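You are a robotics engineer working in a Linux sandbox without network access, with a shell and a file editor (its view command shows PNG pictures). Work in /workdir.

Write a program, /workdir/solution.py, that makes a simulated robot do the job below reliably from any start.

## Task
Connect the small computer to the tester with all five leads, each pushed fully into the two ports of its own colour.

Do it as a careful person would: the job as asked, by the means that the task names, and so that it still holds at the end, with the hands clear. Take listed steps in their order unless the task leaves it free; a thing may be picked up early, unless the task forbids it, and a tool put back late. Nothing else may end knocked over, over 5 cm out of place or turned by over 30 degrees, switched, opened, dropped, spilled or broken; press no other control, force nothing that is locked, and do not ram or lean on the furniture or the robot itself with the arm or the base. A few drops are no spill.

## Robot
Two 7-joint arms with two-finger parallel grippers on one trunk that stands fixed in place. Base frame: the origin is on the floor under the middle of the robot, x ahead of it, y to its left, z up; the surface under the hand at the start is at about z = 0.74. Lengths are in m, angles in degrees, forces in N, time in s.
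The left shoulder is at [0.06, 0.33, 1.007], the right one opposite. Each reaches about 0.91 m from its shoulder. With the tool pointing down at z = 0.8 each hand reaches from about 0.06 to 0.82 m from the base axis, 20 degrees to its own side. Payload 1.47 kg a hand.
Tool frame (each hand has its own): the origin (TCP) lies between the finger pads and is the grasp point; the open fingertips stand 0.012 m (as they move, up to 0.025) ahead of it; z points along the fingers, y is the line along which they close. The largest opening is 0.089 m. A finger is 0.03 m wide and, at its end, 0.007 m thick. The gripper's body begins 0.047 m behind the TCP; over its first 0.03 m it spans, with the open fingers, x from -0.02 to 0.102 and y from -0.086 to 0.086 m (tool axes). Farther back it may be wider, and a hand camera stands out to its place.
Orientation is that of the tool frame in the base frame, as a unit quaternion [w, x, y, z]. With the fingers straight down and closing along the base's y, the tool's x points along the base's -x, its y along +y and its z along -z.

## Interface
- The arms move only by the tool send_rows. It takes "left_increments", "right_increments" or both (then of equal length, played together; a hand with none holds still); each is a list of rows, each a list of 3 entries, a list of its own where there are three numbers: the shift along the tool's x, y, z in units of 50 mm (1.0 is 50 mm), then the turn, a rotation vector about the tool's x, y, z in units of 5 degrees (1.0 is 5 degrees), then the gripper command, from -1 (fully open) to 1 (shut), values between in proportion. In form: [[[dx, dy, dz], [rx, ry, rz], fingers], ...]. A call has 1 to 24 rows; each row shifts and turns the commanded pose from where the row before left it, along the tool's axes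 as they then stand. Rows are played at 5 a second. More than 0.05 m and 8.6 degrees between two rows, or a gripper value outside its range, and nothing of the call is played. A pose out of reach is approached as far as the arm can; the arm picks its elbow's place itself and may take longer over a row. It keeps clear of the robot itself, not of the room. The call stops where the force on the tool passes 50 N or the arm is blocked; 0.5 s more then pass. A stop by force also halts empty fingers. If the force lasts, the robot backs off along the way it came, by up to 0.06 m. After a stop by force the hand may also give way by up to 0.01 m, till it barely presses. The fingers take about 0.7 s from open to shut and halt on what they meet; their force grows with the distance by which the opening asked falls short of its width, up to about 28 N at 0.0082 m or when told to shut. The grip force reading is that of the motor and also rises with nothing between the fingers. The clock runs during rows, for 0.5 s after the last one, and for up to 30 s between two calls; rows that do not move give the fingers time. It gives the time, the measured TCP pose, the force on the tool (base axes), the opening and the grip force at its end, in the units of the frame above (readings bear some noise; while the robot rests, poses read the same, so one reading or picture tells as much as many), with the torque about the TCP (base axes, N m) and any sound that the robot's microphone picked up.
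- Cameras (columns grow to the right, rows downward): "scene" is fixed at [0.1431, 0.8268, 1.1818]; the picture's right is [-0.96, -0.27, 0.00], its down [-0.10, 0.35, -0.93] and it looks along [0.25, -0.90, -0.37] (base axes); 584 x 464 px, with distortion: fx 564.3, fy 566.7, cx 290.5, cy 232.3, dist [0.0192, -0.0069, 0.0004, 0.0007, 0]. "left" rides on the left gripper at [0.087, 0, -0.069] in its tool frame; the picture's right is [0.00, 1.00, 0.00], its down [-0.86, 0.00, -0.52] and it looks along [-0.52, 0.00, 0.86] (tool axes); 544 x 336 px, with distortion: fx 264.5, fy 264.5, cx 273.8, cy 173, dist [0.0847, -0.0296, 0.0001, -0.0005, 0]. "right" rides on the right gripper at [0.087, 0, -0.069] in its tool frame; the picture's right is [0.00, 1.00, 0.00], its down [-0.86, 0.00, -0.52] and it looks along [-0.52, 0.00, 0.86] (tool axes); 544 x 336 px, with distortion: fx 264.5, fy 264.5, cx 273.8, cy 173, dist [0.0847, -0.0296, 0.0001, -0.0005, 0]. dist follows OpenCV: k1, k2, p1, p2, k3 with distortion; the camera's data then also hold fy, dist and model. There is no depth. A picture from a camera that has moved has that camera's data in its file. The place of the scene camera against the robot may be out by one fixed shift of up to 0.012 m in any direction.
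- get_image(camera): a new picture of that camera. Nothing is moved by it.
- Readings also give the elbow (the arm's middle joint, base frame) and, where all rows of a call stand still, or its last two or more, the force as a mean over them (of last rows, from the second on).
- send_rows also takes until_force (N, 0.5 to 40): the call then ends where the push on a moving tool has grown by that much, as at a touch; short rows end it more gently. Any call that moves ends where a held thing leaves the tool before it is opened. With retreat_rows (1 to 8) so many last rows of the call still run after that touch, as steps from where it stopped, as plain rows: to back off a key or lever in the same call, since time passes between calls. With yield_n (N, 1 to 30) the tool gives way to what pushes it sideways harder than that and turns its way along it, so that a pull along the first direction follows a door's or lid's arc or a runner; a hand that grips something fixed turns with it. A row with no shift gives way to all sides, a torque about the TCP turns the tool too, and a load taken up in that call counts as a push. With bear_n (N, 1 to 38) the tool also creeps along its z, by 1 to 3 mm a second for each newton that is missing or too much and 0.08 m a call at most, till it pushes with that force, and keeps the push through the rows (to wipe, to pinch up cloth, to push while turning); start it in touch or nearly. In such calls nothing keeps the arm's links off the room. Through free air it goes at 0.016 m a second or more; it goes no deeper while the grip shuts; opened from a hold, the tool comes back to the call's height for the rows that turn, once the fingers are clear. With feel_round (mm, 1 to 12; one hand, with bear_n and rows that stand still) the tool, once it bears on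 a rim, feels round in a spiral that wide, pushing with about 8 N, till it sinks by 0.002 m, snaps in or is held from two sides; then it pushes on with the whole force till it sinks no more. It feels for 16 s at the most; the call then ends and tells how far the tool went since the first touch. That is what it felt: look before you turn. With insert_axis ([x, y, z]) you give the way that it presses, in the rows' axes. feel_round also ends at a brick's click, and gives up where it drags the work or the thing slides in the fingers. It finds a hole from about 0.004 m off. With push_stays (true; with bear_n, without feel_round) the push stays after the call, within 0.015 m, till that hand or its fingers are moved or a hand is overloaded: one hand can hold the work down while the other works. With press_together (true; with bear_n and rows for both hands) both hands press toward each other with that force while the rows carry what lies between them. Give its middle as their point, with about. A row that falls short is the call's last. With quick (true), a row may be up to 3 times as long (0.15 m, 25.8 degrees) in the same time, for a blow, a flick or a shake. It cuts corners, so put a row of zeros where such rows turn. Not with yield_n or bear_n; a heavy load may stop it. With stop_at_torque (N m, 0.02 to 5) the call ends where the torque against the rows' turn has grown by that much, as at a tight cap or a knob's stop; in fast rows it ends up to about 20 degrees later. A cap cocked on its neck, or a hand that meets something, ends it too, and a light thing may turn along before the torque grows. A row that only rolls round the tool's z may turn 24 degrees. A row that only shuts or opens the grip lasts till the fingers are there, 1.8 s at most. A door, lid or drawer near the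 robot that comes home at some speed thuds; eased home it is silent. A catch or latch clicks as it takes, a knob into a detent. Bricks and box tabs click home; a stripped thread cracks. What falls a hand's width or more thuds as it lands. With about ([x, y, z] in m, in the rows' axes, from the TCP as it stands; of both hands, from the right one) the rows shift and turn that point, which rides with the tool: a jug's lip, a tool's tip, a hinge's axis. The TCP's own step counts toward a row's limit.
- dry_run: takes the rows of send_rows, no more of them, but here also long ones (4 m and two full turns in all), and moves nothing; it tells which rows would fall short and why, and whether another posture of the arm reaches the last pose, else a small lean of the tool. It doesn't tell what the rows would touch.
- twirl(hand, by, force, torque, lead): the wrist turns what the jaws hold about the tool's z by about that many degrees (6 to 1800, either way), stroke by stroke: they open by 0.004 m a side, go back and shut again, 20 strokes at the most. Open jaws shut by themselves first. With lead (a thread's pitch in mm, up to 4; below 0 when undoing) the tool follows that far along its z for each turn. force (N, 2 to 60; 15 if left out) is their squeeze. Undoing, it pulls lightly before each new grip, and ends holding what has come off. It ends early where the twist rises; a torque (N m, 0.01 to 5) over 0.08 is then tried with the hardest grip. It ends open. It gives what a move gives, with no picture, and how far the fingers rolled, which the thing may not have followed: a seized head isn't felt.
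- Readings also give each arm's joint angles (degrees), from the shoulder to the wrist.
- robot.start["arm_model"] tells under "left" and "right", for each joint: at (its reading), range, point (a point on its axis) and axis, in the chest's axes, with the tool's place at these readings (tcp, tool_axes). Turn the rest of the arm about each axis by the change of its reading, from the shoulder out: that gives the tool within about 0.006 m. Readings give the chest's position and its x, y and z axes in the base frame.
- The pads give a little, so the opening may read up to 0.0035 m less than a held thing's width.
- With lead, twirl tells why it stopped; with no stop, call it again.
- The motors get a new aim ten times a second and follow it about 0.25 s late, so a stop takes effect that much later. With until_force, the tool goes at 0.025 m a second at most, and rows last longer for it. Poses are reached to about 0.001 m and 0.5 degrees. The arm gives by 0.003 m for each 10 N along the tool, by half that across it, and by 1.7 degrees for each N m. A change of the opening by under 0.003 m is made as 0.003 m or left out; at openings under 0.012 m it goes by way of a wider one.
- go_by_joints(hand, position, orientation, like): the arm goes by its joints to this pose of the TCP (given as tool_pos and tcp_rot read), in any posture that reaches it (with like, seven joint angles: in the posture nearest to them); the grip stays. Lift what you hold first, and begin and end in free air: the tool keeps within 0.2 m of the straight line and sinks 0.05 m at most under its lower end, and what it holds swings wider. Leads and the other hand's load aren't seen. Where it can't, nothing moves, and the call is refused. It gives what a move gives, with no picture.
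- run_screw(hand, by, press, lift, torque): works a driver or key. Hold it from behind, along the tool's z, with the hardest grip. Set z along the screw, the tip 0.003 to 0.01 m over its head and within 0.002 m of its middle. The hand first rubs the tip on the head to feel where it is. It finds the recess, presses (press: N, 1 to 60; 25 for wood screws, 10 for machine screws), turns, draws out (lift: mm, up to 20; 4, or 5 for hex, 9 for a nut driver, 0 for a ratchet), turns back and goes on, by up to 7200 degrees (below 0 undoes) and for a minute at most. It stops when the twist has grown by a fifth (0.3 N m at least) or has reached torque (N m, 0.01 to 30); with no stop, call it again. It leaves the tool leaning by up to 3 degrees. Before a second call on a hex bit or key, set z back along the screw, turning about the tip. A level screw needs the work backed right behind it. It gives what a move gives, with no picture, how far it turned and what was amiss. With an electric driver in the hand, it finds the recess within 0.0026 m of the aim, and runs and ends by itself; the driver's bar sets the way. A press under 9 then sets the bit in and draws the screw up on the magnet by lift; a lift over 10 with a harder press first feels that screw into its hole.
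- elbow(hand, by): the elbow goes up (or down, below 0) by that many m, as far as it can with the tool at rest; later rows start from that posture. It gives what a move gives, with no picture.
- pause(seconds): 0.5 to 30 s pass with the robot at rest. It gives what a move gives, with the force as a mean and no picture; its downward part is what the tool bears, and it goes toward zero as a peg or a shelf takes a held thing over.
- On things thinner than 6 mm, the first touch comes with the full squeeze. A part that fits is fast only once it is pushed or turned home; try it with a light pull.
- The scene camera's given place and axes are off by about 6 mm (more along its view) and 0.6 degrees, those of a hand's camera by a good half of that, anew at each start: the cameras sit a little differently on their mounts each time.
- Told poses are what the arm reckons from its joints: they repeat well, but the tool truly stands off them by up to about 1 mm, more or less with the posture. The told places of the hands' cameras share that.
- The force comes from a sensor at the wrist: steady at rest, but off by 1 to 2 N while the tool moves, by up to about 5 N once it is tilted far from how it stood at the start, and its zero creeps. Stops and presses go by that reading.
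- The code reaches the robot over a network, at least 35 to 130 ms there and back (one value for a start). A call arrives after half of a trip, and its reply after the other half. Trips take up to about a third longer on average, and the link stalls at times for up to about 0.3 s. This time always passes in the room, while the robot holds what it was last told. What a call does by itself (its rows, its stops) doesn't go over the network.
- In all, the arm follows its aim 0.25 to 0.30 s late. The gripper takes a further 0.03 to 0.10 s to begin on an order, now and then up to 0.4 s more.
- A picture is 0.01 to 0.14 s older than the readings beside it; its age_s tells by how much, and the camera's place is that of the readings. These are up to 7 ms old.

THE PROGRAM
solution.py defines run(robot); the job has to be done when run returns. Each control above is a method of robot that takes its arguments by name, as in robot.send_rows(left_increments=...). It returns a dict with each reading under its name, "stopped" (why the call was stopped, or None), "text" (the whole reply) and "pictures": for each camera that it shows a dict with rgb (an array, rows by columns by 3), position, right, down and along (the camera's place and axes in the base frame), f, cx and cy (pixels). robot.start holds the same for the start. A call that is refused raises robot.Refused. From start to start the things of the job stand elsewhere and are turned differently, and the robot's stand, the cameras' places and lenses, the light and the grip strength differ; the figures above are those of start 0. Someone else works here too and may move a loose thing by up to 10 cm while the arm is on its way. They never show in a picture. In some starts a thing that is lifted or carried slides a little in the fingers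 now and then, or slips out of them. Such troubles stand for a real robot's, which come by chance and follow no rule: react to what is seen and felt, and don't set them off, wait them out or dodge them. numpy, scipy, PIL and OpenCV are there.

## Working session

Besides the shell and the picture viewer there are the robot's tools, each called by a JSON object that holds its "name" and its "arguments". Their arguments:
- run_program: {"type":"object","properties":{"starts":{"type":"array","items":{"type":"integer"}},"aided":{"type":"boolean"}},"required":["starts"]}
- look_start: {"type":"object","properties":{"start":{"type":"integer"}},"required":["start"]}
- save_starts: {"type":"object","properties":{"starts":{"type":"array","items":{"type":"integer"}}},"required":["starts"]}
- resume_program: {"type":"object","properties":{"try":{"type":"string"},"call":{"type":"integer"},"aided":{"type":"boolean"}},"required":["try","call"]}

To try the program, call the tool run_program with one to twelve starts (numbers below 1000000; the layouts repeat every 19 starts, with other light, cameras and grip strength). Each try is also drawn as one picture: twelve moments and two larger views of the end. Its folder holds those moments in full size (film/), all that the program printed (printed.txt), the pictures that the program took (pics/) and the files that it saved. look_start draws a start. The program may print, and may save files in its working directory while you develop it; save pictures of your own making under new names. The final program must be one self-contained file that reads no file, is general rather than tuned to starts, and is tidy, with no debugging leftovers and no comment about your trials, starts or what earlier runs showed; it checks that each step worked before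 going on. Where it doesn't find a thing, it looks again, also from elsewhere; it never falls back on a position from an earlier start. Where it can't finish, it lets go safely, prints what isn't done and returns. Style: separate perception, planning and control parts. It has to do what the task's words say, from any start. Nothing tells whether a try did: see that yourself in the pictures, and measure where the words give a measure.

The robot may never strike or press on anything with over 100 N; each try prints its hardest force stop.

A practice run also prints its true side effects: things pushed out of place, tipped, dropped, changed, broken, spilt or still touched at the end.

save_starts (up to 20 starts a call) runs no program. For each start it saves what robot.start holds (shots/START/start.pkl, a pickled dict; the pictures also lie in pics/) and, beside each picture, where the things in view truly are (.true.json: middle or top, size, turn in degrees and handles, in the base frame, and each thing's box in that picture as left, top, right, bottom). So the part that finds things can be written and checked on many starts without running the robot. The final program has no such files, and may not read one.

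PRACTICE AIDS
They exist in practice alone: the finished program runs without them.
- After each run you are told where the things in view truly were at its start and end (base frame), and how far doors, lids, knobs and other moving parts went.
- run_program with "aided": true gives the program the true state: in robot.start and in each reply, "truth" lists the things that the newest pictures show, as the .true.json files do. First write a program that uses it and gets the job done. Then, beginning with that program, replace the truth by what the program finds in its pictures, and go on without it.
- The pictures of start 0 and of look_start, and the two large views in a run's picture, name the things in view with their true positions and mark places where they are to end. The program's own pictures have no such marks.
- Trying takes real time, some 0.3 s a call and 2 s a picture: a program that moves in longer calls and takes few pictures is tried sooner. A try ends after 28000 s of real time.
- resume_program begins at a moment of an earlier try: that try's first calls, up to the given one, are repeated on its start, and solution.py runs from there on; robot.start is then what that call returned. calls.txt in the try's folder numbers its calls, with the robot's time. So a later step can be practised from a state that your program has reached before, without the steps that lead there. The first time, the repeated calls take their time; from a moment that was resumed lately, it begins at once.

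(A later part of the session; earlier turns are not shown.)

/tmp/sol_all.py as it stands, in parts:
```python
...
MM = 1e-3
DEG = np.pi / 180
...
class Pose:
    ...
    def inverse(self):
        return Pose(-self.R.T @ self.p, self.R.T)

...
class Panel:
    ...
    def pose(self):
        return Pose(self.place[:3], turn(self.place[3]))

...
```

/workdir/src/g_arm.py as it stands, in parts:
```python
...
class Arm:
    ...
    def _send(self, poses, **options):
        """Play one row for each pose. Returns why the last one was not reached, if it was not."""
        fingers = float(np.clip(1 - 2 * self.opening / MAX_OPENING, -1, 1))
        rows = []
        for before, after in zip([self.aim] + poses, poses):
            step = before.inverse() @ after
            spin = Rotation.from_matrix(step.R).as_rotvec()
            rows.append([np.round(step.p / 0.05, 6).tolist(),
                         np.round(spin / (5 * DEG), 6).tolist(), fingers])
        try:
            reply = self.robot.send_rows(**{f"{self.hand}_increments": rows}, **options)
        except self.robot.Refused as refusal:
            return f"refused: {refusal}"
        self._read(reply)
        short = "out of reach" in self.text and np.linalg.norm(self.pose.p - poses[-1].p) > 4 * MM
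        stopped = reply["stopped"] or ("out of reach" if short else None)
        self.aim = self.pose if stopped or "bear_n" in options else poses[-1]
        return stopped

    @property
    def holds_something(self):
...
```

```bash
cd /workdir; cat src/e_plan.py; cat dev/harness.py dev/build.sh dev/n.sh
```

```text
# ==============================================================================
# Planning
# ==============================================================================

def looking_at(point, distance, yaw, tilt):
    """The tool pose that puts a point in the middle of the hand camera's picture."""
    axes = tool_axes(yaw, tilt)
    return Pose(point - axes @ CAMERA_IN_TOOL.apply([0.0, 0.0, distance]), axes)


def panel_search_poses(side):
    return [Pose(np.array([x, side * y, 0.99]), tool_axes(side * yaw * DEG, 12 * DEG))
            for x, y, yaw in ((0.36, 0.18, 0), (0.3, 0.3, 10), (0.46, 0.16, -15), (0.3, 0.16, 0))]


def calibration_poses(panel, side):
    """Looks at a panel from directions different enough to tell the camera's mount."""
    return [looking_at(panel.pose.p, distance, panel.place[3] + side * yaw * DEG, tilt * DEG)
            for distance, yaw, tilt in ((0.26, 5, -5), (0.23, 42, 22), (0.23, -27, 22))]


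def survey_poses(panel, side):
    """Looks down at the mat, from the likeliest places on."""
    spots = ((-0.13, 0.06), (-0.13, 0.28), (-0.13, -0.16), (-0.24, 0.16), (-0.02, 0.2))
    points = panel.pose.apply([[ahead, side * aside, -PORT_HEIGHT] for ahead, aside in spots])
    points[:, 0] = np.maximum(points[:, 0], 0.33)
    return [looking_at(point, 0.3, side * 90 * DEG, -22 * DEG) for point in points]


def inspection_poses(panel, side):
    """Looks at the plugs in a panel, steeply enough to tell how deep they sit."""
    return [looking_at(panel.pose.apply([-0.02, side * aside, 0.0]), 0.24,
                       panel.place[3] + side * yaw * DEG, tilt * DEG)
            for aside, yaw, tilt in ((0.0, 0, -12), (0.03, 30, -5), (-0.03, -20, -5))]


def parking_pose(side):
    return Pose(np.array([0.38, side * 0.42, 1.0]), tool_axes(side * 30 * DEG))


# ---- Room for the hand -------------------------------------------------------

def surface_points(corners, spacing=9 * MM):
    """Points all over a six-sided solid, given by its corners in the order of `grid`."""
    cube = corners.reshape(2, 2, 2, 3)
    counts = [int(np.linalg.norm(np.diff(cube, axis=k), axis=-1).max() / spacing) + 2
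              for k in range(3)]
    shares = grid(*(np.linspace(0, 1, count) for count in counts))
    shares = shares[(shares % 1 == 0).any(axis=1)]
    a, b, c = (np.c_[1 - shares[:, k], shares[:, k]] for k in range(3))
    return np.einsum("ni,nj,nk,ijkd->nd", a, b, c, cube)


@lru_cache(maxsize=None)
def hand_points(opening_mm):
    """Points on the hand in the tool frame: fingers, body, plug box and camera."""
    body = [box_corners([-21, -52, -77], [21, 52, -47]), box_corners([-38, -52, -160], [38, 52, -82]),
            box_corners([-57, -18, -125], [-30, 18, -82]), box_corners([68, -20, -100], [104, 20, -52])]
    solids = finger_solids(opening_mm * MM) + [corners * MM for corners in body]
    return np.vstack([surface_points(corners) for corners in solids])


def clearance(points, panels):
    """How far points keep from the devices and from what is seated in them."""
    least = np.inf
    for panel in panels:
        local = panel.pose.inverse().apply(points)
        boxes = [panel.case()]
        for colour in panel.seated:
            y, half = (panel.colours.index(colour) - 2) * PORT_PITCH, KINDS[colour].width / 2
            boxes.append(([-BODY_LENGTH - 2 * BOOT_LENGTH, y - half, -PORT_HEIGHT],
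                          [0.0, y + half, KINDS[colour].height / 2]))
        for low, high in boxes:
            least = min(least, np.maximum(low - local, local - high).max(axis=1).min())
    return least


def hand_clearance(tool, opening, panels):
    return clearance(tool.apply(hand_points(int(np.ceil(opening / MM)))), panels)


def wrist_allows(tool, side):
    """Whether the wrist can turn the hand to a pose's yaw at that place."""
    inward = np.arctan2(SHOULDER_Y - side * tool.p[1], tool.p[0] - SHOULDER_X)
    outward = wrap(side * tool.heading, WRIST_MIDDLE)
    return abs(outward - WRIST_MIDDLE) < 175 * DEG and -15 * DEG < outward + inward < 355 * DEG


# ---- Grasps ------------------------------------------------------------------

GRASP_TILT = 4 * DEG
GRASP_SETBACK = 6 * MM
TIP_GAP = 1.2 * MM
RAKE_GAP = 0.6 * MM
WORKING_GAP = 80 * MM  # from a wall, for a square grasp


@dataclass
class Grasp:
    """A way to get at a plug: the fingers land on the mat, then slide along it.

    A "square" grasp holds the body so that the plug can be pushed in, a "pinch"
    holds the body or the cord in any way, and a "rake" draws the cord away
    from a wall with shut fingers.
    """

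    plug: Plug
    style: str
    landing: Pose
    opening: float
    cost: float
    slide: np.ndarray = field(default_factory=lambda: np.zeros(3))

    @property
    def tool(self):
        return self.landing.shifted(self.slide)


def standing_on_mat(point, axes, opening, gap):
    """The tool pose with the fingers round a point and their lowest corner near the mat."""
    half = opening / 2 + FINGER_THICKNESS
    corners = grid([-FINGER_HALF_WIDTH + 2 * MM, FINGER_HALF_WIDTH - 2 * MM], [-half, half],
                   [FINGER_REACH]) @ axes.T
    height = TABLE_Z + gap - corners[:, 2].min()
    depth = (point[2] - height) / axes[2, 2]
    return Pose(point - depth * axes[:, 2], axes)


def clutter_cost(view, clutter, tool, opening, ahead=0.0):
    """The area of other leads in the way: it counts most between the fingers.

    ahead is how far the plug sticks out in front of them.
    """
    half = opening / 2 + FINGER_THICKNESS
    spots = grid(np.arange(-FINGER_HALF_WIDTH - ahead, FINGER_HALF_WIDTH + MM / 2, MM),
                 np.arange(-half, half + MM / 2, MM), [FINGER_REACH])
    inner, beside = abs(spots[:, 1]) < opening / 2, spots[:, 0] >= -FINGER_HALF_WIDTH
    weights = np.where(beside, np.where(inner, 2.0, 0.5), 0.5 * inner)
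    points = tool.apply(spots) * [1, 1, 0] + UP * (TABLE_Z + 3 * MM)
    return float(weights @ ramp(sample(clutter, view.project(points)), 0.3, 0.7))


def square_pose(plug, opening, back=0.0, aside=0.0):
    point = plug.pose.apply([-FINGER_HALF_WIDTH - GRASP_SETBACK - back, aside, 0.0])
    return standing_on_mat(point, tool_axes(plug.pose.heading, GRASP_TILT), opening, TIP_GAP)


def square_grasps(view, clutter, plug):
    """Straight down on the body, or from beyond the tip, sweeping crossing cords back."""
    sticks_out = GRASP_SETBACK + plug.kind.tip_length
    for slack, aside in ((4, 0), (3, 0), (2, 0), (3, 1.2), (3, -1.2)):
        opening = plug.kind.width + 2 * slack * MM
        for back in (0, 2, 4):
            tool = square_pose(plug, opening, back * MM, aside * MM)
            cost = clutter_cost(view, clutter, tool, opening, sticks_out)
            yield Grasp(plug, "square", tool, opening, cost + 4 * back + 3 * (4 - slack + abs(aside)))
    opening, unsafe = plug.kind.width + 7 * MM, np.maximum(clutter, hidden_mask(view, []))
    for sweep in np.arange(12, 55, 6) * MM:
        landing, slide = square_pose(plug, opening, -sweep), -sweep * plug.pose.R[:, 0]
        cost = 2 * clutter_cost(view, unsafe, landing, opening, max(sticks_out - sweep, 0.0))
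        yield Grasp(plug, "square", landing, opening, cost + 15 + 0.5 * sweep / MM, slide)


def stretches(plug):
    """Parts of a lead as long as a finger is wide, from the plug on.

    Each is given as a cost, points on its axis, its heading, width and height.
    """
    kind = plug.kind
    for cost, middle in ((0, -BODY_LENGTH / 2), (6, -2 * MM)):
        points = plug.pose.apply(grid(middle + np.array([0.015, 0.0, -0.015]), [0.0], [0.0]))
        yield cost, points, plug.pose.heading, kind.width, kind.height
    for k in range(3, len(plug.cord) - 3):
        points = plug.cord[k - 3:k + 4]
        x, y, _ = points[0] - points[-1]
        yield 10 + 3 * k, points, np.arctan2(y, x), kind.cord, kind.cord


def pinches(view, clutter, plug):
    """Fingers round the body or the cord, with the hand either way round."""
    for cost, points, heading, width, height in stretches(plug):
        is_body = height > 6 * MM
        opening, gap = width + 9 * MM, TIP_GAP if is_body else -1.5 * MM
        for flip, tilt in grid([0, 1], [0, -9, 9, -18, 18] if is_body else [0]):
            axes = tool_axes(heading + flip * np.pi, tilt * DEG)
            tool = standing_on_mat(points.mean(axis=0), axes, opening, gap)
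            awkward = 20 * flip + 1.5 * abs(tilt)
            yield Grasp(plug, "pinch", tool, opening,
                        70 + cost + awkward + clutter_cost(view, clutter, tool, opening))


def rake_gap(width, height, lean):
    """How far from a lead's axis leaning fingers can reach the mat; None if they would ride over it."""
    sine, cosine = np.sin(lean), np.cos(lean)
    step_out, step_up = FINGER_STEP @ [[cosine, -sine], [sine, cosine]] + [0.0, RAKE_GAP]
    if step_up > height + 0.3 * MM:
        return width / 2 + 0.8 * height * np.tan(lean)
    if step_up < 0.52 * height:
        return width / 2 + step_out + 0.8 * (height - step_up) * np.tan(lean)
    return None


def rakes(view, clutter, plug, panels):
    """Shut fingers, leaning away from a wall, set down between it and the lead."""
    for cost, points, heading, width, height in list(stretches(plug))[:14]:
        stroke = max(WORKING_GAP - clearance(points, panels), 25 * MM) + 0.5 * cost * MM
        for skew, lean, spare, flip in grid([0, -12, 12], [22, 27, 32, 38], [2.5, 1], [0, 1]):
            gap = rake_gap(width, height, lean * DEG)
            if gap is None:
                continue
            yaw = heading + skew * DEG + flip * np.pi
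            across = turn(yaw)[:, 1]
            sign = max((1, -1), key=lambda s: clearance(points + s * 0.02 * across, panels))
            out, middle = sign * across, points.mean(axis=0)
            edge = middle + (((points - middle) @ out).min() - gap - spare * MM) * out
            axes = tool_axes(yaw, 0.0, -sign * lean * DEG)
            low_edge = axes @ [0.0, sign * FINGER_THICKNESS, FINGER_REACH]
            landing = Pose(edge * [1, 1, 0] + UP * (TABLE_Z + RAKE_GAP) - low_edge, axes)
            awkward = 0.4 * (lean + abs(skew)) - 3 * spare + 20 * flip
            yield Grasp(plug, "rake", landing, 0.0,
                        80 + 0.5 * cost + awkward + 0.5 * clutter_cost(view, clutter, landing, 0.0),
                        (stroke + gap) * out)


def cheapest(grasps, side, panels, tried):
    """The best of the grasps that the hand has room for, shunning those tried in vain."""
    def cost(grasp):
        alike = [np.linalg.norm(old.landing.p - grasp.landing.p) < 12 * MM
                 for old in tried if old.style == grasp.style]
        return grasp.cost + 25 * len(alike) + 40 * sum(alike)

    for grasp in sorted(grasps, key=cost):
        if all(wrist_allows(pose, side) and hand_clearance(pose, grasp.opening, panels) > 3 * MM
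               for pose in (grasp.landing, grasp.tool)):
            return replace(grasp, cost=cost(grasp))
    return None


def best_grasp(view, plug, side, panels, tried):
    clutter = clutter_map(view, plug)
    grasps = [*square_grasps(view, clutter, plug), *pinches(view, clutter, plug)]
    if clearance(plug.cord[:12], panels) < WORKING_GAP:
        grasps += rakes(view, clutter, plug, panels)
    return cheapest(grasps, side, panels, tried)


def centred_in_hand(tool, plug):
    """A plug's pose in the tool frame, once the fingers have closed on it."""
    held = tool.inverse() @ plug.pose
    ahead = held.R[:, 0] * [1, 0, 1] / np.hypot(held.R[0, 0], held.R[2, 0])
    across = np.array([0.0, 1.0, 0.0])
    return Pose(held.p * [1, 0, 1], np.c_[ahead, across, np.cross(ahead, across)])


# ---- Order and places --------------------------------------------------------

def is_own_end(plug, side, panels):
    """Whether a plug is the end of its lead that belongs on the given side."""
    if any(plug.colour in panel.seated for panel in panels):
        return True
    between_devices = np.mean([panel.place[1] for panel in panels])
    return side * (plug.middle[1] - between_devices + 0.15 * np.sin(plug.pose.heading)) > 0


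def covering(plug, port, side):
    """How likely the cord from a port is to come to lie on a loose plug, from 0 to 1."""
    ahead, aside, _ = port.inverse().apply(plug.middle)
    return ramp(side * aside, 0.06, 0.0) * ramp(ahead, -0.24, -0.16)


def next_grasp(grasps, panel, side, panels):
    """The grasp to make now: an easy one, whose cord will not get in the way of the others.

    The grasps are given in the order of their ports, from the inner end on.
    """
    def cost(rank):
        grasp = grasps[rank]
        total = grasp.cost + 4 * rank + 300 * (not is_own_end(grasp.plug, side, panels))
        if grasp.style == "square":
            port = panel.port(grasp.plug.colour)
            total += sum((35 if other.style == "square" else 150) * covering(other.plug, port, side)
                         for other in grasps if other is not grasp)
        return total

    return grasps[min(range(len(grasps)), key=cost)]


def distance_to_lines(point, starts, end):
    """How far a point is from the straight lines that run from each start to the end."""
    ways = end - starts
    shares = np.clip(((point - starts) * ways).sum(axis=1) / ((ways ** 2).sum(axis=1) + 1e-9), 0, 1)
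    return np.linalg.norm(starts + shares[:, None] * ways - point, axis=1)


def clear_place(views, plug, others, side, panels, gap=WORKING_GAP):
    """A pose nearby in which a plug lies free and handy, its cord slack and off the other plugs."""
    step, xs, ys = 2.5 * MM, np.arange(0.2, 0.75, 2.5 * MM), np.arange(-0.55, 0.55, 2.5 * MM)
    cells = grid(xs, ys, [TABLE_Z + 2 * MM]).reshape(len(xs), len(ys), 3)
    room = room_map(views, plug.colour, panels, cells).astype(np.float32)
    yaw = side * np.clip(wrap(side * plug.pose.heading, 90 * DEG), 40 * DEG, 130 * DEG)
    spots = grid(np.arange(0.29, 0.62, 0.01), np.arange(-0.44, 0.441, 0.01), [plug.middle[2]])
    along = spots[:, None] + np.outer([-20 * MM, 0.0, 20 * MM], turn(yaw)[:, 0])
    free = sample(room, (along[..., 1::-1] - [ys[0], xs[0]]) / step).min(axis=1)
    length = np.linalg.norm(spots - plug.middle, axis=1)
    cost = length + 8 * np.maximum(28 * MM - free, 0) + 3 * np.maximum(25 * MM - length, 0)
    for other in others:
        passing = distance_to_lines(other.middle, spots, plug.cord[:45][-1])
        cost += 6 * np.maximum(32 * MM - passing, 0)
    for panel in panels:
        if plug.colour in panel.seated:
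            anchor = panel.port(plug.colour).apply([-BODY_LENGTH - 4 * BOOT_LENGTH, 0.0, 0.0])
            cost += 20 * np.maximum(np.linalg.norm(spots - anchor, axis=1) - CORD_LENGTH + 0.02, 0)
    opening = plug.kind.width + 8 * MM
    for spot in spots[np.argsort(cost)]:
        placed = Plug(plug.colour, lying_pose(spot, yaw))
        if (clearance(spot[None], panels) > gap
                and hand_clearance(square_pose(placed, opening), opening, panels) > 12 * MM):
            return placed.pose
    return plug.pose


def setting_down(tool, opening, panels):
    """The nearest tool pose on the mat, toward the robot, at which the hand has room."""
    floor = Pose(tool.p * [1, 1, 0] + UP * (TABLE_Z + FINGER_REACH + 2.5 * MM), tool.R)
    poses = (floor.shifted([-back, 0.0, 0.0]) for back in np.arange(0.0, 0.3, 0.02))
    return next((pose for pose in poses if hand_clearance(pose, opening, panels) > 0), floor)


# ---- Cords caught under a device ---------------------------------------------

def caught_at(plug, panel):
    """Where a plug's cord runs under a device; None if it does not."""
    bare = [replace(panel, seated=set())]
    gaps = np.array([clearance(point[None], bare) for point in plug.cord])
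    if gaps.min() < 2.5 * MM or gaps[-1] < 6 * MM:
        return plug.cord[np.argmax(gaps <= max(gaps.min(), 3 * MM))]
    return None


def steadying_pose(panel):
    """Shut fingers against the top of a panel, in its middle."""
    height = panel.height - PORT_HEIGHT - 18 * MM + FINGER_REACH
    return Pose(panel.pose.apply([-FINGER_HALF_WIDTH, 0.0, height]), tool_axes(panel.place[3]))


def peeling(tool, point, panel, side, panels):
    """Where to start and which way to pull, to peel a cord out from under a device's edge."""
    outward = side * panel.pose.R[:, 1]
    way = -0.74 * panel.pose.R[:, 0] + 0.25 * outward + 0.62 * UP
    grip = tool.apply([0.0, 0.0, FINGER_REACH - 4 * MM])
    start = tool.shifted(point + 0.85 * np.linalg.norm(point - grip) * way - grip)
    poses = (start.shifted(aside * outward) for aside in np.arange(0.0, 0.1, 3 * MM))
    return next((pose for pose in poses if hand_clearance(pose, 20 * MM, panels) > 6 * MM), tool), way


# ---- Ways --------------------------------------------------------------------

SAFE_Z = TABLE_Z + TESTER_HEIGHT + 2 * FINGER_REACH


def between(start, end, side, step):
    """Poses from start to end; the yaw goes the way round that the wrist allows."""
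    first, last = (wrap(pose.heading, side * WRIST_MIDDLE) for pose in (start, end))
    upright = turn(-first) @ start.R
    bend = Rotation.from_matrix(upright.T @ turn(-last) @ end.R).as_rotvec()
    angle = abs(last - first) + np.linalg.norm(bend)
    count = int(np.ceil(max(np.linalg.norm(end.p - start.p) / step, angle / (8.4 * DEG), 1)))
    return [Pose(start.p + share * (end.p - start.p),
                 turn(first + share * (last - first)) @ upright
                 @ Rotation.from_rotvec(share * bend).as_matrix())
            for share in np.arange(1, count + 1) / count]


def raised(pose, z):
    """The pose, lifted to the height z if it is lower."""
    return pose.shifted(UP * max(z - pose.p[2], 0.0))


def way_over(start, end):
    """Waypoints that cross above everything on the table."""
    return [raised(start, SAFE_Z), raised(end, SAFE_Z), end]


def carrying_way(start, end, side, held, panels):
    """Waypoints for a hand with a plug: low if there is room, so that the cord stays slack."""
    points = np.r_[hand_points(20), held.apply([[14 * MM, 0, 0], [0, 0, 0], [-40 * MM, 0, 0]])]
    lifted = raised(start, end.p[2])
    drawn_back = lifted.shifted([min(end.p[0] - 0.02 - start.p[0], 0.0), 0.0, 0.0])
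    needed = min(12 * MM, clearance(lifted.apply(points), panels) - MM)
    for way in ([lifted, end], [lifted, drawn_back, end]):
        poses = [pose for a, b in zip(way, way[1:]) for pose in between(a, b, side, 20 * MM)]
        if min(clearance(pose.apply(points), panels) for pose in poses) > needed:
            return way
    return way_over(start, end)


def close_look_pose(tool, opening, panels):
    """A look at a grasp from just above it, with the fingers out of the picture's way."""
    ahead = turn(tool.heading)[:, 0] * 45 * MM
    pose = tool.shifted(ahead + UP * 75 * MM)
    return pose if hand_clearance(pose, opening, panels) > 10 * MM else raised(pose, SAFE_Z)


def before_port(port, kind, held, gap, above=0.0):
    """The tool pose that holds a plug in line with a port, its tip a gap from the panel."""
    return port.advanced(x=-kind.tip_length - gap, z=above) @ held.inverse()


# ---- dev harness ----
import pickle, time as _time, traceback
np.set_printoptions(precision=2,suppress=True,linewidth=170)
NOTES=[]
CAP_CALLS,CAP_TIME,CAP_REAL,T0=900,1500,2700,_time.time()
class Capped(BaseException): pass
def note(w,*a):
    NOTES.append(f"{REC.n:4d} {REC.last['time_s']:4.0f} {w.arm.hand[0]} "+' '.join(str(x) for x in a).replace('np.float64',''))
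_print=print
def print(*a):
    NOTES.append(f"{REC.n:4d} {REC.last['time_s']:4.0f} ! "+' '.join(str(x) for x in a))
class Recorder:
    def __init__(s,robot):
        s._r=robot; s.start=robot.start; s.Refused=robot.Refused; s.log=[]; s.n=0; s.last=robot.start; s.tag=''; s.calls=[]
    def __getattr__(s,name):
        f=getattr(s._r,name)
        def call(**k):
            if s.n>=CAP_CALLS or s.last['time_s']>CAP_TIME or _time.time()-T0>CAP_REAL: raise Capped()
            r=f(**k); s.n+=1
            if name=='get_image':
                s.log.append(dict(n=s.n,cam=k['camera'],tag=s.tag,picture=r['pictures'][k['camera']],truth=r.get('truth'),
                    readings={a:b for a,b in s.last.items() if a not in('pictures','truth','arm_model')}))
            else:
                s.last=r; s.calls.append((s.n,name,k,{a:b for a,b in r.items() if a not in('pictures','truth','arm_model')}))
                h=[l for l in r['text'].splitlines() if l.startswith('heard') and 'snap' not in l]
                if h: print(h)
            return r
        return call
REC=None
_run=run
def run(robot):
    global REC
    REC=Recorder(robot)
    try: _run(REC)
    except (Exception,Capped): print(traceback.format_exc()); _print(traceback.format_exc()[-600:])
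    finally:
        pickle.dump(REC.log,open('log.pkl','wb')); pickle.dump(REC.calls,open('calls.pkl','wb')); open('notes.txt','w').write('\n'.join(NOTES)+'\n')
        _print(sum(' ! ' in n for n in NOTES)-1,'setbacks;',NOTES[-1][:200])
#!/bin/bash
# build.sh [extra files]: solution = src + extras + harness
cd /workdir; cat src/*.py "$@" dev/harness.py > solution.py; python -c "import ast;ast.parse(open('/workdir/solution.py').read())"
#!/bin/bash
# n.sh RUN start...: notes without routine lines
r=$1; shift
for s in "$@"; do echo "== $s"; grep -vE " survey | aside | home |SEAT .* cost [0-9] slide 0|pinch w|changed by as much|short [0-4]\." /workdir/runs/${r}_start$s/notes.txt | sed -E 's/ +/ /g; s/^ ?([0-9]+) [0-9]+ /\1 /; s/the (left|right) arm fell short//; s/cost |slide 0 |at //g; s/([0-9])\.[0-9]*/\1/g; s/\[ /[/g' | cut -c1-${W:-80} | tr '\n' ';' ; echo; done
```

```bash
cd /workdir; cat src/b_view.py src/c_panel.py src/d_plug.py
```

```text
# ==============================================================================
# Perception
# ==============================================================================

def sample(image, pixels):
    """Bilinear samples of an image at pixel positions; zero outside of it."""
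    flat = np.asarray(pixels, np.float32).reshape(-1, 2)
    padded = np.zeros(((len(flat) // 256 + 1) * 256, 2), np.float32)
    padded[:len(flat)] = flat
    values = cv2.remap(image, padded.reshape(-1, 256, 2), None, cv2.INTER_LINEAR)
    values = values.reshape((-1,) + image.shape[2:])[:len(flat)]
    return values.reshape(np.shape(pixels)[:-1] + image.shape[2:])


class View:
    """A hand camera's picture, with its geometry and its colours classified.

    mount is the camera's offset from its told place: a shift and a rotation
    vector, both in the camera's axes.
    """

    def __init__(self, picture, mount, opening=MAX_OPENING):
        self.opening = opening
        self.rgb = cv2.GaussianBlur(np.asarray(picture["rgb"], np.float32), (0, 0), 0.6)
        self.shape = self.rgb.shape[:2]
        self.focal = np.array([picture["f"], picture.get("fy", picture["f"])])
        self.centre = np.array([picture["cx"], picture["cy"]])
        self.distortion = np.asarray(picture.get("dist", np.zeros(5)), float)
        u, _, v = np.linalg.svd(np.array([picture[k] for k in ("right", "down", "along")]).T)
        self.told = Pose(np.asarray(picture["position"], float), u @ v)
        self.tool = self.told @ CAMERA_IN_TOOL.inverse()
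        self.camera = self.mounted(mount)
        self._classify()

    def mounted(self, mount):
        return self.told @ Pose(mount[:3], Rotation.from_rotvec(mount[3:]).as_matrix())

    def _classify(self):
        """Colours are judged against the mat's, which cancels cast and exposure."""
        logs = np.log(self.rgb + 4)
        few = logs[::3, ::3].reshape(-1, 3)
        redness, blueness = few[:, 0] - few[:, 1], few[:, 2] - few[:, 1]
        is_mat = (redness < -0.3) & (abs(blueness + 0.12) < 0.22) & (few[:, 1] > 3.8)
        mat = np.median(few[is_mat], axis=0) if is_mat.sum() > 200 else np.log([70, 120, 106])
        logs = logs - mat.astype(np.float32)
        a, b = logs[..., 0] - logs[..., 1], logs[..., 2] - logs[..., 1]
        self.light = np.exp(logs[..., 1])
        lit = ramp(self.rgb.max(axis=-1), 14, 30)
        self.grey = ramp(np.hypot(a - 0.52, b - 0.13), 0.32, 0.2)
        self.mat = ramp(np.hypot(0.5 * (a - 0.03), b), 0.19, 0.11) * lit
        self.metal = (1 - self.mat) * self.grey * ramp(self.light, 0.3, 0.5)
        self.colour = {
            "red": ramp(a, 0.68, 1.1) * ramp(abs(b - 0.05), 0.45, 0.3) * lit,
            "yellow": ramp(b, -0.25, -0.7) * ramp(a, 0.15, 0.4) * lit,
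            "green": ramp(b, -0.1, -0.3) * ramp(a, 0.2, 0.03) * lit,
            "blue": ramp(b, 0.27, 0.55) * ramp(a, 0.36, 0.2) * lit,
            "white": self.grey * ramp(self.light, 1.05, 1.4),
        }

    def project(self, points, camera=None):
        camera = camera or self.camera
        local = (np.asarray(points) - camera.p) @ camera.R
        xy = np.clip(local[..., :2] / np.maximum(local[..., 2:], 1e-3), -1.4, 1.4)
        x, y = xy[..., 0], xy[..., 1]
        k1, k2, p1, p2, k3 = self.distortion
        r2 = x * x + y * y
        scale = 1 + r2 * (k1 + r2 * (k2 + r2 * k3))
        bent = np.stack([x * scale + 2 * p1 * x * y + p2 * (r2 + 2 * x * x),
                         y * scale + p1 * (r2 + 2 * y * y) + 2 * p2 * x * y], -1)
        return bent * self.focal + self.centre

    def on_plane(self, pixels, z):
        """The points at height z that the pixels show."""
        bent = (np.asarray(pixels, float).reshape(-1, 1, 2) - self.centre) / self.focal
        xy = cv2.undistortPoints(bent, np.eye(3), self.distortion).reshape(-1, 2)
        rays = np.c_[xy, np.ones(len(xy))] @ self.camera.R.T
        return self.camera.p + rays * (z - self.camera.p[2]) / np.minimum(rays[:, 2:], -1e-3)

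    def contains(self, pixels, margin=1.0):
        limit = np.array(self.shape[::-1]) - 1 - margin
        return ((pixels >= margin) & (pixels <= limit)).all(axis=-1)

    def pixels_per_metre(self, point):
        return self.focal[0] / ((point - self.camera.p) @ self.camera.R[:, 2])


def find_edges(view, inside, pixels, normals, reach):
    """Along each normal, find where the map `inside` ends.

    Returns the offsets in pixels, set on the steepest change of colour, and
    whether an edge was found.
    """
    step = 0.25
    offsets = np.arange(-reach - 2, reach + 2 + step, step)
    lines = pixels[:, None] + offsets[None, :, None] * normals[:, None]
    rgb, member = sample(view.rgb, lines), sample(inside, lines)
    slope = np.linalg.norm(rgb[:, 10:-6] - rgb[:, 6:-10], axis=-1)
    drop = np.clip(member[:, :-16] - member[:, 16:], 0.0, 0.6)
    rows = np.arange(len(pixels))
    best = np.clip((slope * drop).argmax(axis=1), 1, slope.shape[1] - 2)
    near = np.exp(-0.5 * ((np.arange(slope.shape[1]) - best[:, None]) * step / 1.2) ** 2)
    weight = near * slope ** 3 + 1e-9
    found = (weight * offsets[8:-8]).sum(axis=1) / weight.sum(axis=1)
    good = (drop[rows, best] > 0.35) & (slope[rows, best] > 3.5) & (abs(found) < reach - 0.3)
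    return found, good & view.contains(pixels + found[:, None] * normals, 3)


# ---- Panels ------------------------------------------------------------------

PANEL_EDGES = 25


def patch_maps(view):
    """The colour maps for port patches: a white one is told by its surroundings."""
    surround = cv2.erode(cv2.blur(view.light, (3, 3)), np.ones((15, 15), np.uint8))
    white = view.grey * ramp(view.light / (surround + 0.05), 1.15, 1.45) * ramp(view.light, 0.6, 0.8)
    return {**view.colour, "white": white.astype(np.float32)}


def find_panels(view):
    """Search a picture for rows of five patches, one of each colour, best first."""
    cell, per_pitch = PORT_PITCH / 16, 16
    maps = patch_maps(view)
    stack = np.dstack([maps[colour] for colour in COLOURS])
    xs, ys = np.arange(0.3, 0.9, cell), np.arange(-0.65, 0.65, cell)
    level = grid(xs, ys, [TABLE_Z + PORT_HEIGHT]).reshape(len(xs), len(ys), 3)
    low, high, below, above = (sample(stack, view.project(level + UP * dz * MM))
                               for dz in (-9.5, 9.5, -18, 18))
    on_patch = (low + high) / 2 - 0.5 * (below + above * [1, 1, 1, 1, 0]).astype(np.float32)
    on_patch -= sample(view.mat, view.project(level))[..., None]
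    middle = (len(ys) / 2, len(xs) / 2)
    hits = []
    for yaw in np.arange(-35, 36, 2.5):
        to_level = cv2.getRotationMatrix2D(middle, yaw, 1.0)
        turned = np.dstack([cv2.warpAffine(on_patch[..., k], to_level, on_patch.shape[1::-1],
                                           flags=cv2.INTER_LINEAR | cv2.WARP_INVERSE_MAP)
                            for k in range(len(COLOURS))])
        gaps = np.maximum(np.roll(turned, per_pitch // 2, 1), np.roll(turned, -per_pitch // 2, 1))
        patch = cv2.blur(turned, (11, 1)) - 0.5 * np.maximum(gaps, 0)
        best = patch.max(axis=-1)
        total = sum(np.roll(best, -slot * per_pitch, 1) for slot in range(-2, 3))
        peaks = (total > 2.0) & (total == cv2.dilate(total, np.ones((9, 9), np.uint8)))
        for row, column in np.argwhere(peaks):
            table = patch[row, (column + per_pitch * np.arange(-2, 3)) % len(ys)]
            slots, picks = linear_sum_assignment(-table)
            shares = table[slots, picks]
            if shares.min() > 0.12 and shares.mean() > 0.45:
                y, x = to_level @ [column, row, 1.0] * cell + [ys[0], xs[0]]
                hits.append((shares.sum(), np.array([x, y, level[0, 0, 2], yaw * DEG]), picks))
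    panels = []
    for _, place, picks in sorted(hits, key=lambda hit: -hit[0]):
        if all(np.linalg.norm(place[:2] - other.place[:2]) > 0.2 for other in panels):
            panel = Panel(place, tuple(COLOURS[k] for k in picks), TESTER_HEIGHT)
            panels.append(replace(panel, height=case_height(view, panel)))
    return panels


def case_height(view, panel):
    """The computer's case is black and low, the tester's grey and tall."""
    gaps = grid([0.0], (np.arange(4) - 1.5) * PORT_PITCH, np.linspace(-0.01, 0.01, 5))
    strip = grid([0.0], np.linspace(-0.1, 0.1, 20), [-0.021])
    light = np.median(sample(view.light, view.project(panel.pose.apply(np.r_[gaps, strip]))))
    return COMPUTER_HEIGHT if light < 0.42 else TESTER_HEIGHT


def patch_outline():
    """Points round the five patches, their edges' directions, outward ones and slots."""
    rows = [(slot, ny + t * abs(nz), nz + t * abs(ny), ny, nz)
            for slot in range(5) for ny, nz in ((1, 0), (-1, 0), (0, 1), (0, -1))
            for t in np.linspace(-0.8, 0.8, 7)]
    slot, y, z, ny, nz = np.array(rows).T
    points = np.c_[0 * y, (slot - 2) * PORT_PITCH + y * PATCH_WIDTH / 2, z * PATCH_HEIGHT / 2]
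    return points, np.c_[0 * y, nz, ny], np.c_[0 * y, ny, nz], slot.astype(int)


def pad_outline():
    """Points on the end and the far edge of the open pads, with directions as above."""
    sides = [-MAX_OPENING / 2, MAX_OPENING / 2]
    ends = grid(np.linspace(-9, 9, 16) * MM, sides, [PAD_END])
    edges = grid([-PAD_HALF_WIDTH], sides, np.linspace(-14, 4, 16) * MM)
    along = np.repeat([[1.0, 0, 0], [0, 0, 1.0]], len(ends), axis=0)
    outward = np.repeat([[0, 0, 1.0], [-1.0, 0, 0]], len(ends), axis=0)
    return np.r_[ends, edges], along, outward


def measure_edges(view, inside, frame, camera, reach, points, along, outward):
    """Straight edges found near their expected places: rows of point, pixel and normal."""
    pixels, ahead, beside = (view.project(frame.apply(points + MM * offset), camera)
                             for offset in (0.0, along, outward))
    normals = (ahead - pixels)[:, ::-1] * [1, -1]
    normals /= np.linalg.norm(normals, axis=1, keepdims=True) + 1e-9
    normals *= np.sign((normals * (beside - pixels)).sum(axis=1, keepdims=True))
    offsets, good = find_edges(view, inside, pixels, normals, reach)
    return np.c_[points, pixels + offsets[:, None] * normals, normals][good]


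def edge_misfit(view, frame, camera, edges):
    pixels = view.project(frame.apply(edges[:, :3]), camera)
    return ((pixels - edges[:, 3:5]) * edges[:, 5:]).sum(axis=1)


def patch_edges(view, maps, panel, camera, reach):
    *outline, slots = patch_outline()
    return np.vstack([measure_edges(view, maps[colour], panel.pose, camera, reach,
                                    *(part[slots == slot] for part in outline))
                      for slot, colour in enumerate(panel.colours)])


def robust_fit(misfit, start, expected, spread, soft):
    """Values that fit errors in pixels, with outliers, and stay near the expected ones."""
    def cost(values):
        errors = misfit(values)
        return np.r_[np.sign(errors) * soft * np.sqrt(np.log1p((errors / soft) ** 2)),
                     (values - expected) / spread]

    return least_squares(cost, start, x_scale=spread, max_nfev=12).x


def fit_panel(view, panel, height_spread):
    """Refine a panel's place on its patches. Returns it and how many edge points agree."""
    maps = patch_maps(view)
    values = expected = np.r_[panel.place, 0.0]
    for reach in (10, 7, 4, 2.5, 2.5):
        edges = patch_edges(view, maps, replace(panel, place=values[:4]), view.camera, reach)

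        def misfit(v):
            return edge_misfit(view, Pose(v[:3], turn(v[3])), view.camera, edges) + v[4]

        values = robust_fit(misfit, values, expected, np.array([0.1, 0.1, height_spread, 1, 1]),
                            reach / 6)
    return values[:4], int((abs(misfit(values)) < 0.6).sum())


def fit_mount(views, panel):
    """Calibrate a hand camera on a panel and on its own open fingers.

    Returns the mount, the panel's place and the share of edge points that agree.
    """
    maps = [patch_maps(view) for view in views]
    darkness = [-np.log(view.light) for view in views]
    values = expected = np.r_[np.zeros(6), panel.place, 0.0, np.zeros(3 * len(views))]
    spread = np.r_[[12 * MM] * 3, [1.5 * DEG] * 3, 0.1, 0.1, 5 * MM, 1.0, 1.0,
                   [0.6 * MM] * (3 * len(views))]

    def cameras(v):
        """The arm stands a little off its told pose, differently in each view."""
        return [view.mounted(v[:6]).shifted(off) for view, off in zip(views, v[11:].reshape(-1, 3))]

    for reach, pad_reach in ((10, 0), (7, 0), (4, 14), (4, 8), (2.5, 4), (2.5, 2.5)):
        trial = replace(panel, place=values[6:10])
        patches = [patch_edges(view, view_maps, trial, camera, reach)
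                   for view, view_maps, camera in zip(views, maps, cameras(values))]
        pads = np.vstack([measure_edges(view, dark, view.tool, view.mounted(values[:6]),
                                        pad_reach, *pad_outline())
                          for view, dark in zip(views, darkness)] if pad_reach else [np.zeros(7)])

        def misfit(v):
            return np.concatenate(
                [edge_misfit(view, Pose(v[6:9], turn(v[9])), camera, edges) + v[10]
                 for view, camera, edges in zip(views, cameras(v), patches)]
                + [edge_misfit(views[0], views[0].tool, views[0].mounted(v[:6]), pads)])

        values = robust_fit(misfit, values, expected, spread, max(reach, pad_reach) / 6)
    sought = len(views) * (len(patch_outline()[0]) + len(pad_outline()[0]))
    return values[:6], values[6:10], (abs(misfit(values)) < 0.6).sum() / sought


def track_panel(view, panel, enough):
    """The place of a known panel, searched for anew if it has been moved; None if unseen."""
    place, agreeing = fit_panel(view, panel, 1 * MM)
    if agreeing < enough or np.linalg.norm(place[:2] - panel.place[:2]) > 5 * MM:
        fits = [fit_panel(view, found, 1 * MM) for found in find_panels(view)
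                if found.colours == panel.colours]
        place, agreeing = max(fits + [(place, agreeing)], key=lambda fit: fit[1])
    return on_table(place) if agreeing >= enough else None


def on_table(place):
    """A fitted place with the height that the ports have on the table."""
    return np.array([place[0], place[1], TABLE_Z + PORT_HEIGHT, place[3]])


# ---- Plugs -------------------------------------------------------------------

LIKELY_SCORE, SURE_SCORE = 0.55, 0.85
SEATED_GAP = 2.8 * MM


def section(x, width, height, is_round):
    """The corners of a plug's cross-section at x."""
    if is_round:
        angles = np.arange(20) * np.pi / 10
        y, z = np.cos(angles) * width / 2, np.sin(angles) * height / 2
    else:
        bevel = min(0.8 * MM, height / 12)
        y = np.outer([1, -1, 1, -1], [width / 2, width / 2 - bevel]).ravel()
        z = np.outer([1, 1, -1, -1], [height / 2 - bevel, height / 2]).ravel()
    return np.c_[np.full(len(y), x), y, z]


def plug_parts(kind):
    """The corners of the convex parts of a plug, in its frame."""
    def piece(is_round, *sections):
        return np.vstack([section(x, width, height, is_round) for x, width, height in sections])

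    edge, back, boot_end = 0.6 * MM, -BODY_LENGTH, -BODY_LENGTH - BOOT_LENGTH
    full, bevelled = (kind.width, kind.height), (kind.width - 2 * edge, kind.height - 2 * edge)
    tip = (kind.tip_width, kind.tip_height)
    return {
        "body": piece(kind.is_round, (0.0, *bevelled), (-edge, *full),
                      (back + edge, *full), (back, *bevelled)),
        "boot": piece(True, (back, 7.6 * MM, 7.6 * MM), (boot_end, 5.2 * MM, 5.2 * MM)),
        "cord": piece(True, (boot_end, kind.cord, kind.cord),
                      (boot_end - 7 * MM, kind.cord + 3 * MM, kind.cord + 3 * MM)),
        "tip": piece(kind.is_round, (0.0, *tip), (kind.tip_length - MM, *tip),
                     (kind.tip_length, tip[0] - 1.5 * MM, tip[1] - 1.5 * MM)),
    }


PARTS = {colour: plug_parts(kind) for colour, kind in KINDS.items()}


def paint(shape, *outlines):
    """A mask of the convex hulls of sets of pixel positions."""
    mask = np.zeros(shape, np.uint8)
    for pixels in outlines:
        hull = cv2.convexHull(np.round(np.asarray(pixels) * 16).astype(np.int32))
        cv2.fillConvexPoly(mask, hull, 1, cv2.LINE_8, 4)
    return mask


def grow(mask, pixels):
    size = 2 * int(round(pixels)) + 1
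    return cv2.dilate(mask, cv2.getStructuringElement(cv2.MORPH_ELLIPSE, (size, size)))


def solids_mask(view, solids):
    """Where the picture shows convex solids, each given by its corners."""
    shares = np.linspace(0, 1, 7)[:, None, None, None]
    outlines = []
    for corners in solids:
        if len(corners) <= 8:
            corners = (corners[:, None] * shares + corners[None] * (1 - shares)).reshape(-1, 3)
        ahead = corners[(corners - view.camera.p) @ view.camera.R[:, 2] > 0.02]
        if len(ahead):
            outlines.append(view.project(ahead))
    return paint(view.shape, *outlines)


def hidden_mask(view, panels, margin=2):
    """Where the devices, the plugs in them or the hand's own fingers hide the mat."""
    solids = [view.tool.apply(corners) for corners in finger_solids(view.opening)]
    for panel in panels:
        solids.append(panel.pose.apply(box_corners(*panel.case())))
        solids += [panel.port(colour).apply(np.r_[PARTS[colour]["body"], PARTS[colour]["boot"]])
                   for colour in panel.seated]
    return grow(solids_mask(view, solids), margin)


def window(image, corner, size):
    """A square cut from an image, zero where it leaves the image."""
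    shift = np.float32([[1, 0, -corner[0]], [0, 1, -corner[1]]])
    return cv2.warpAffine(image, shift, (size, size), flags=cv2.INTER_NEAREST)


def match_plug(view, colour, poses, reach, hidden):
    """Slide the outline of a plug in each pose over the picture by up to reach pixels.

    The body and the boot have to show the plug's colour, the ring round them
    must not, and the tip has to be of metal. Returns the best score (about 1
    for a clear plug), its pose and its shift in pixels.
    """
    middle = Plug(colour, poses[0]).middle
    scale = view.pixels_per_metre(middle)
    half = int(min(36 * MM * scale, 110))
    corner = np.round(view.project(middle)).astype(int) - half
    size = 2 * half + 1
    own, metal = (window((image * (1 - hidden)).astype(np.float32), corner - reach, size + 2 * reach)
                  for image in (view.colour[colour], view.metal))

    def mean(mask):
        return mask.astype(np.float32) / max(int(mask.sum()), 1)

    best = (-np.inf, poses[0], np.zeros(2))
    for pose in poses:
        body, boot, cord, tip = (
            paint((size, size), view.project(pose.apply(PARTS[colour][name])) - corner)
            for name in ("body", "boot", "cord", "tip"))
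        whole = body | boot | (tip if colour == "white" else 0)
        ring = grow(whole, max(3.5 * MM * scale, 3)) & ~grow(whole | cord, 1) & 1
        front = ring & grow(tip, 3 * MM * scale)
        inner = cv2.erode(body, np.ones((2, 2), np.uint8)) & ~tip & 1
        stalk = (boot | cord) & ~body & 1
        shape = 0.8 * mean(inner) + 0.25 * mean(stalk) - mean(ring) - 0.4 * mean(front)
        score = (cv2.matchTemplate(own, shape, cv2.TM_CCORR)
                 + cv2.matchTemplate(metal, 0.15 * mean(tip & ~body & 1), cv2.TM_CCORR))
        _, top, _, place = cv2.minMaxLoc(score)
        if top > best[0]:
            best = (top, pose, np.array(place, float) - reach)
    return best


def outline_points(view, colour, pose, part, hidden_by):
    """Points along a part's outline: in the plug's frame, as pixels, and their normals."""
    corners = PARTS[colour][part]
    pixels = view.project(pose.apply(corners))
    hull = cv2.convexHull(pixels.astype(np.float32), returnPoints=False).ravel()
    ends = np.r_[hull, hull[0]]
    sides = np.diff(pixels[ends], axis=0)
    lengths = np.linalg.norm(sides, axis=1) + 1e-9
    walked = np.r_[0, np.cumsum(lengths)]
    stops = np.arange(0.5, walked[-1], 1.3)
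    side = np.searchsorted(walked, stops) - 1
    share = ((stops - walked[side]) / lengths[side])[:, None]
    points = corners[ends[side]] * (1 - share) + corners[ends[side + 1]] * share
    places = pixels[ends[side]] + sides[side] * share
    normals = sides[side, ::-1] * [1, -1] / lengths[side, None]
    normals *= np.sign(((places - pixels.mean(axis=0)) * normals).sum(axis=1, keepdims=True))
    keep = np.ones(len(points), bool)
    for name in hidden_by:
        cover = cv2.convexHull(view.project(pose.apply(PARTS[colour][name])).astype(np.float32))
        keep &= [cv2.pointPolygonTest(cover, tuple(place), True) < -1.0 for place in places]
    return points[keep], places[keep], normals[keep]


def displaced(pose, change):
    """A plug's pose after a shift and a turn about its middle, both in its own axes."""
    pivot = np.array([-BODY_LENGTH / 2, 0.0, 0.0])
    spin = turn(change[5], change[4], change[3])
    return pose @ Pose(pivot - spin @ pivot + change[:3], spin)


def fit_plug(view, colour, expected, spread, hidden, start=0.0):
    """Refine a plug's pose on the edges of its outline.

    spread tells how far the plug may be off the expected pose, in the order of
    `displaced`. Returns that change and the share of the outline that agrees.
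    """
    own = np.maximum(view.colour[colour], view.metal) if colour == "white" else view.colour[colour]
    parts = (("body", ("boot", "cord", "tip"), own), ("boot", ("body", "cord"), own),
             ("tip", ("body",), view.metal))
    change, agreeing = np.zeros(6) + start, 0.0
    for reach in (5, 4, 3, 2):
        pose, edges, tried = displaced(expected, change), [], 0
        for part, hidden_by, inside in parts:
            points, pixels, normals = outline_points(view, colour, pose, part, hidden_by)
            offsets, good = find_edges(view, inside.astype(np.float32), pixels, normals, reach)
            pixels = pixels + np.where(good, offsets, 0)[:, None] * normals
            shown = sample(hidden, pixels) == 0
            edges.append(np.c_[points, pixels, normals][good & shown])
            tried += shown.sum()
        edges = np.vstack(edges)
        if len(edges) < 8:
            return change, 0.0

        def misfit(values):
            return edge_misfit(view, displaced(expected, values), view.camera, edges)

        change = robust_fit(misfit, change, 0.0, spread, reach / 4)
        agreeing = (abs(misfit(change)) < 1.0).sum() / tried
    return change, agreeing


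def lying_pose(middle, yaw):
    return Pose(np.asarray(middle, float), turn(yaw)).advanced(x=BODY_LENGTH / 2)


def trace_cord(views, plug, panels):
    """Follow a plug's cord over the mat for as long as any of the pictures shows it."""
    maps = [(view.colour[plug.colour] * (1 - hidden_mask(view, panels, 0))).astype(np.float32)
            for view in views]
    step = 5 * MM
    point = plug.pose.apply([-BODY_LENGTH - BOOT_LENGTH, 0.0, 0.0])
    point[2] = TABLE_Z + plug.kind.cord / 2
    heading, points = plug.pose.heading + np.pi, [point]
    bends, lengths = np.arange(-32, 33, 4) * DEG, np.arange(1, 21, 1.5) * MM
    while len(points) * step < CORD_LENGTH:
        ways = np.c_[np.cos(heading + bends), np.sin(heading + bends), 0 * bends]
        rays = points[-1] + ways[:, None] * lengths[:, None]
        seen = np.max([sample(own, view.project(rays)).mean(axis=1)
                       for view, own in zip(views, maps)], axis=0)
        best = (seen - 0.2 * abs(bends)).argmax()
        if seen[best] < 0.22:
            break
        heading += bends[best]
        points.append(points[-1] + step * ways[best])
    return np.array(points)


def locate_on_mat(view, colour, middle, yaws, reach, hidden):
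    """The plug that lies on the mat near a point, at about one of the given yaws."""
    score, pose, shift = match_plug(view, colour, [lying_pose(middle, yaw) for yaw in yaws],
                                    int(reach * view.pixels_per_metre(middle)), hidden)
    middle = view.on_plane(view.project(middle) + shift, middle[2])[0]
    plug = Plug(colour, lying_pose(middle, pose.heading), score)
    if score > 0.45:
        spread = np.array([4 * MM, 4 * MM, 0.05 * MM, 0.1 * DEG, 0.1 * DEG, 10 * DEG])
        change, agreeing = fit_plug(view, colour, plug.pose, spread, hidden)
        if agreeing > 0.25:
            plug.pose = displaced(plug.pose, change)
            plug.pose = lying_pose(plug.middle, plug.pose.heading)
            plug.score = max(score, match_plug(view, colour, [plug.pose], 1, hidden)[0])
    return plug


def find_plugs(view, panels, colours):
    """All loose plugs of the given colours that a picture shows, best first."""
    hidden = hidden_mask(view, panels)
    scale = view.pixels_per_metre(view.on_plane(view.centre, TABLE_Z)[0])
    near_mat = cv2.blur(view.mat.astype(np.float32), (41, 41)) > 0.2
    plugs = []
    for colour in colours:
        kind, own = KINDS[colour], (view.colour[colour] * (1 - hidden)).astype(np.float32)
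        thick = cv2.GaussianBlur(own, (0, 0), 0.33 * kind.width * scale)
        wide = cv2.GaussianBlur(own, (0, 0), 25 * MM * scale)
        peaks = (thick > 0.5) & (wide < 0.4) & (thick == cv2.dilate(thick, np.ones((11, 11))))
        peaks &= near_mat
        spots = np.argwhere(peaks)[np.argsort(-thick[peaks])][:6, ::-1]
        tried, found = [], []
        for middle in view.on_plane(spots, TABLE_Z + kind.height / 2) if len(spots) else []:
            if any(np.linalg.norm(middle - other) < 16 * MM for other in tried):
                continue
            plug = locate_on_mat(view, colour, middle, np.arange(0, 360, 15) * DEG, 11 * MM, hidden)
            tried.append(plug.middle)
            ends = view.project(plug.pose.apply([[0.0, 0, 0], [-BODY_LENGTH - BOOT_LENGTH, 0, 0]]))
            if (plug.score > LIKELY_SCORE and view.contains(ends, 3).all()
                    and (sample(hidden, ends) == 0).all()):
                found.append(plug)
        plugs += found
    return sorted(plugs, key=lambda plug: -plug.score)


def clutter_map(view, plug):
    """Where the picture shows leads other than this plug's own."""
    others = np.max([view.colour[colour] for colour in COLOURS if colour != plug.colour], axis=0)
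    tip = grow(paint(view.shape, view.project(plug.pose.apply(PARTS[plug.colour]["tip"]))), 2)
    return (others * (1 - tip)).astype(np.float32)


def room_map(views, colour, panels, cells):
    """How far each cell of a level grid is from anything but bare mat and the given lead."""
    blocked, seen = np.zeros(cells.shape[:2], bool), np.zeros(cells.shape[:2], bool)
    for view in views:
        pixels = view.project(cells)
        shown = view.contains(pixels, 2) & (sample(hidden_mask(view, panels), pixels) == 0)
        free = np.maximum(view.mat, grow((view.colour[colour] > 0.3).astype(np.uint8), 3))
        others = np.max([view.colour[other] for other in COLOURS if other != colour], axis=0)
        blocked |= shown & (sample((free - others).astype(np.float32), pixels) < 0.1)
        seen |= shown
    spacing = np.linalg.norm(cells[0, 1] - cells[0, 0])
    return cv2.distanceTransform((seen & ~blocked).astype(np.uint8), cv2.DIST_L2, 3) * spacing


def port_gap(view, panel, colour):
    """How far a plug stands out of its port, told by where its body ends; infinite if there is none."""
    own = view.grey * ramp(view.light, 0.6, 0.85) if colour == "white" else view.colour[colour]
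    xs, ys = np.arange(-18, -52, -0.5) * MM, np.linspace(-0.6, 0.6, 15) * KINDS[colour].width
    points = panel.port(colour).apply(grid(xs, ys, [0.0])).reshape(len(xs), len(ys), 3)
    widths = 1.2 * sample(own.astype(np.float32), view.project(points)).mean(axis=1)
    if widths[:16].mean() < 0.6:
        return np.inf
    return -xs[4 + np.argmax(widths[:-8] - widths[8:])] - BODY_LENGTH - 1 * MM
```

```bash
cd /workdir; python - <<'E'
p='src/g_arm.py'; s=open(p).read()
old=s[s.index('        short = "out of reach" in self.text'):s.index('        return stopped\n\n    @property')]
new='''        strained, off = "out of reach" in self.text, self.pose.inverse() @ poses[-1]
        short = np.linalg.norm(off.p) > 4 * MM or Rotation.from_matrix(off.R).magnitude() > 7 * DEG
        stopped = reply["stopped"] or ("out of reach" if strained and short else None)
        self.aim = self.pose if stopped or strained or "bear_n" in options else poses[-1]
'''
s=s.replace(old,new); open(p,'w').write(s)
E
sed -i 's/SEAT .\* cost \[0-9\] slide 0/DO .* square cost [0-9] slide 0/' dev/n.sh; dev/build.sh; sed -n 35,62p src/g_arm.py
```

```text
        return view

    def _send(self, poses, **options):
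        """Play one row for each pose. Returns why the last one was not reached, if it was not."""
        fingers = float(np.clip(1 - 2 * self.opening / MAX_OPENING, -1, 1))
        rows = []
        for before, after in zip([self.aim] + poses, poses):
            step = before.inverse() @ after
            spin = Rotation.from_matrix(step.R).as_rotvec()
            rows.append([np.round(step.p / 0.05, 6).tolist(),
                         np.round(spin / (5 * DEG), 6).tolist(), fingers])
        try:
            reply = self.robot.send_rows(**{f"{self.hand}_increments": rows}, **options)
        except self.robot.Refused as refusal:
            return f"refused: {refusal}"
        self._read(reply)
        strained, off = "out of reach" in self.text, self.pose.inverse() @ poses[-1]
        short = np.linalg.norm(off.p) > 4 * MM or Rotation.from_matrix(off.R).magnitude() > 7 * DEG
        stopped = reply["stopped"] or ("out of reach" if strained and short else None)
        self.aim = self.pose if stopped or strained or "bear_n" in options else poses[-1]
        return stopped

    @property
    def holds_something(self):
        return self.opening == 0 and self.width > 1 * MM

    @property
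    def heard_snap(self):
```

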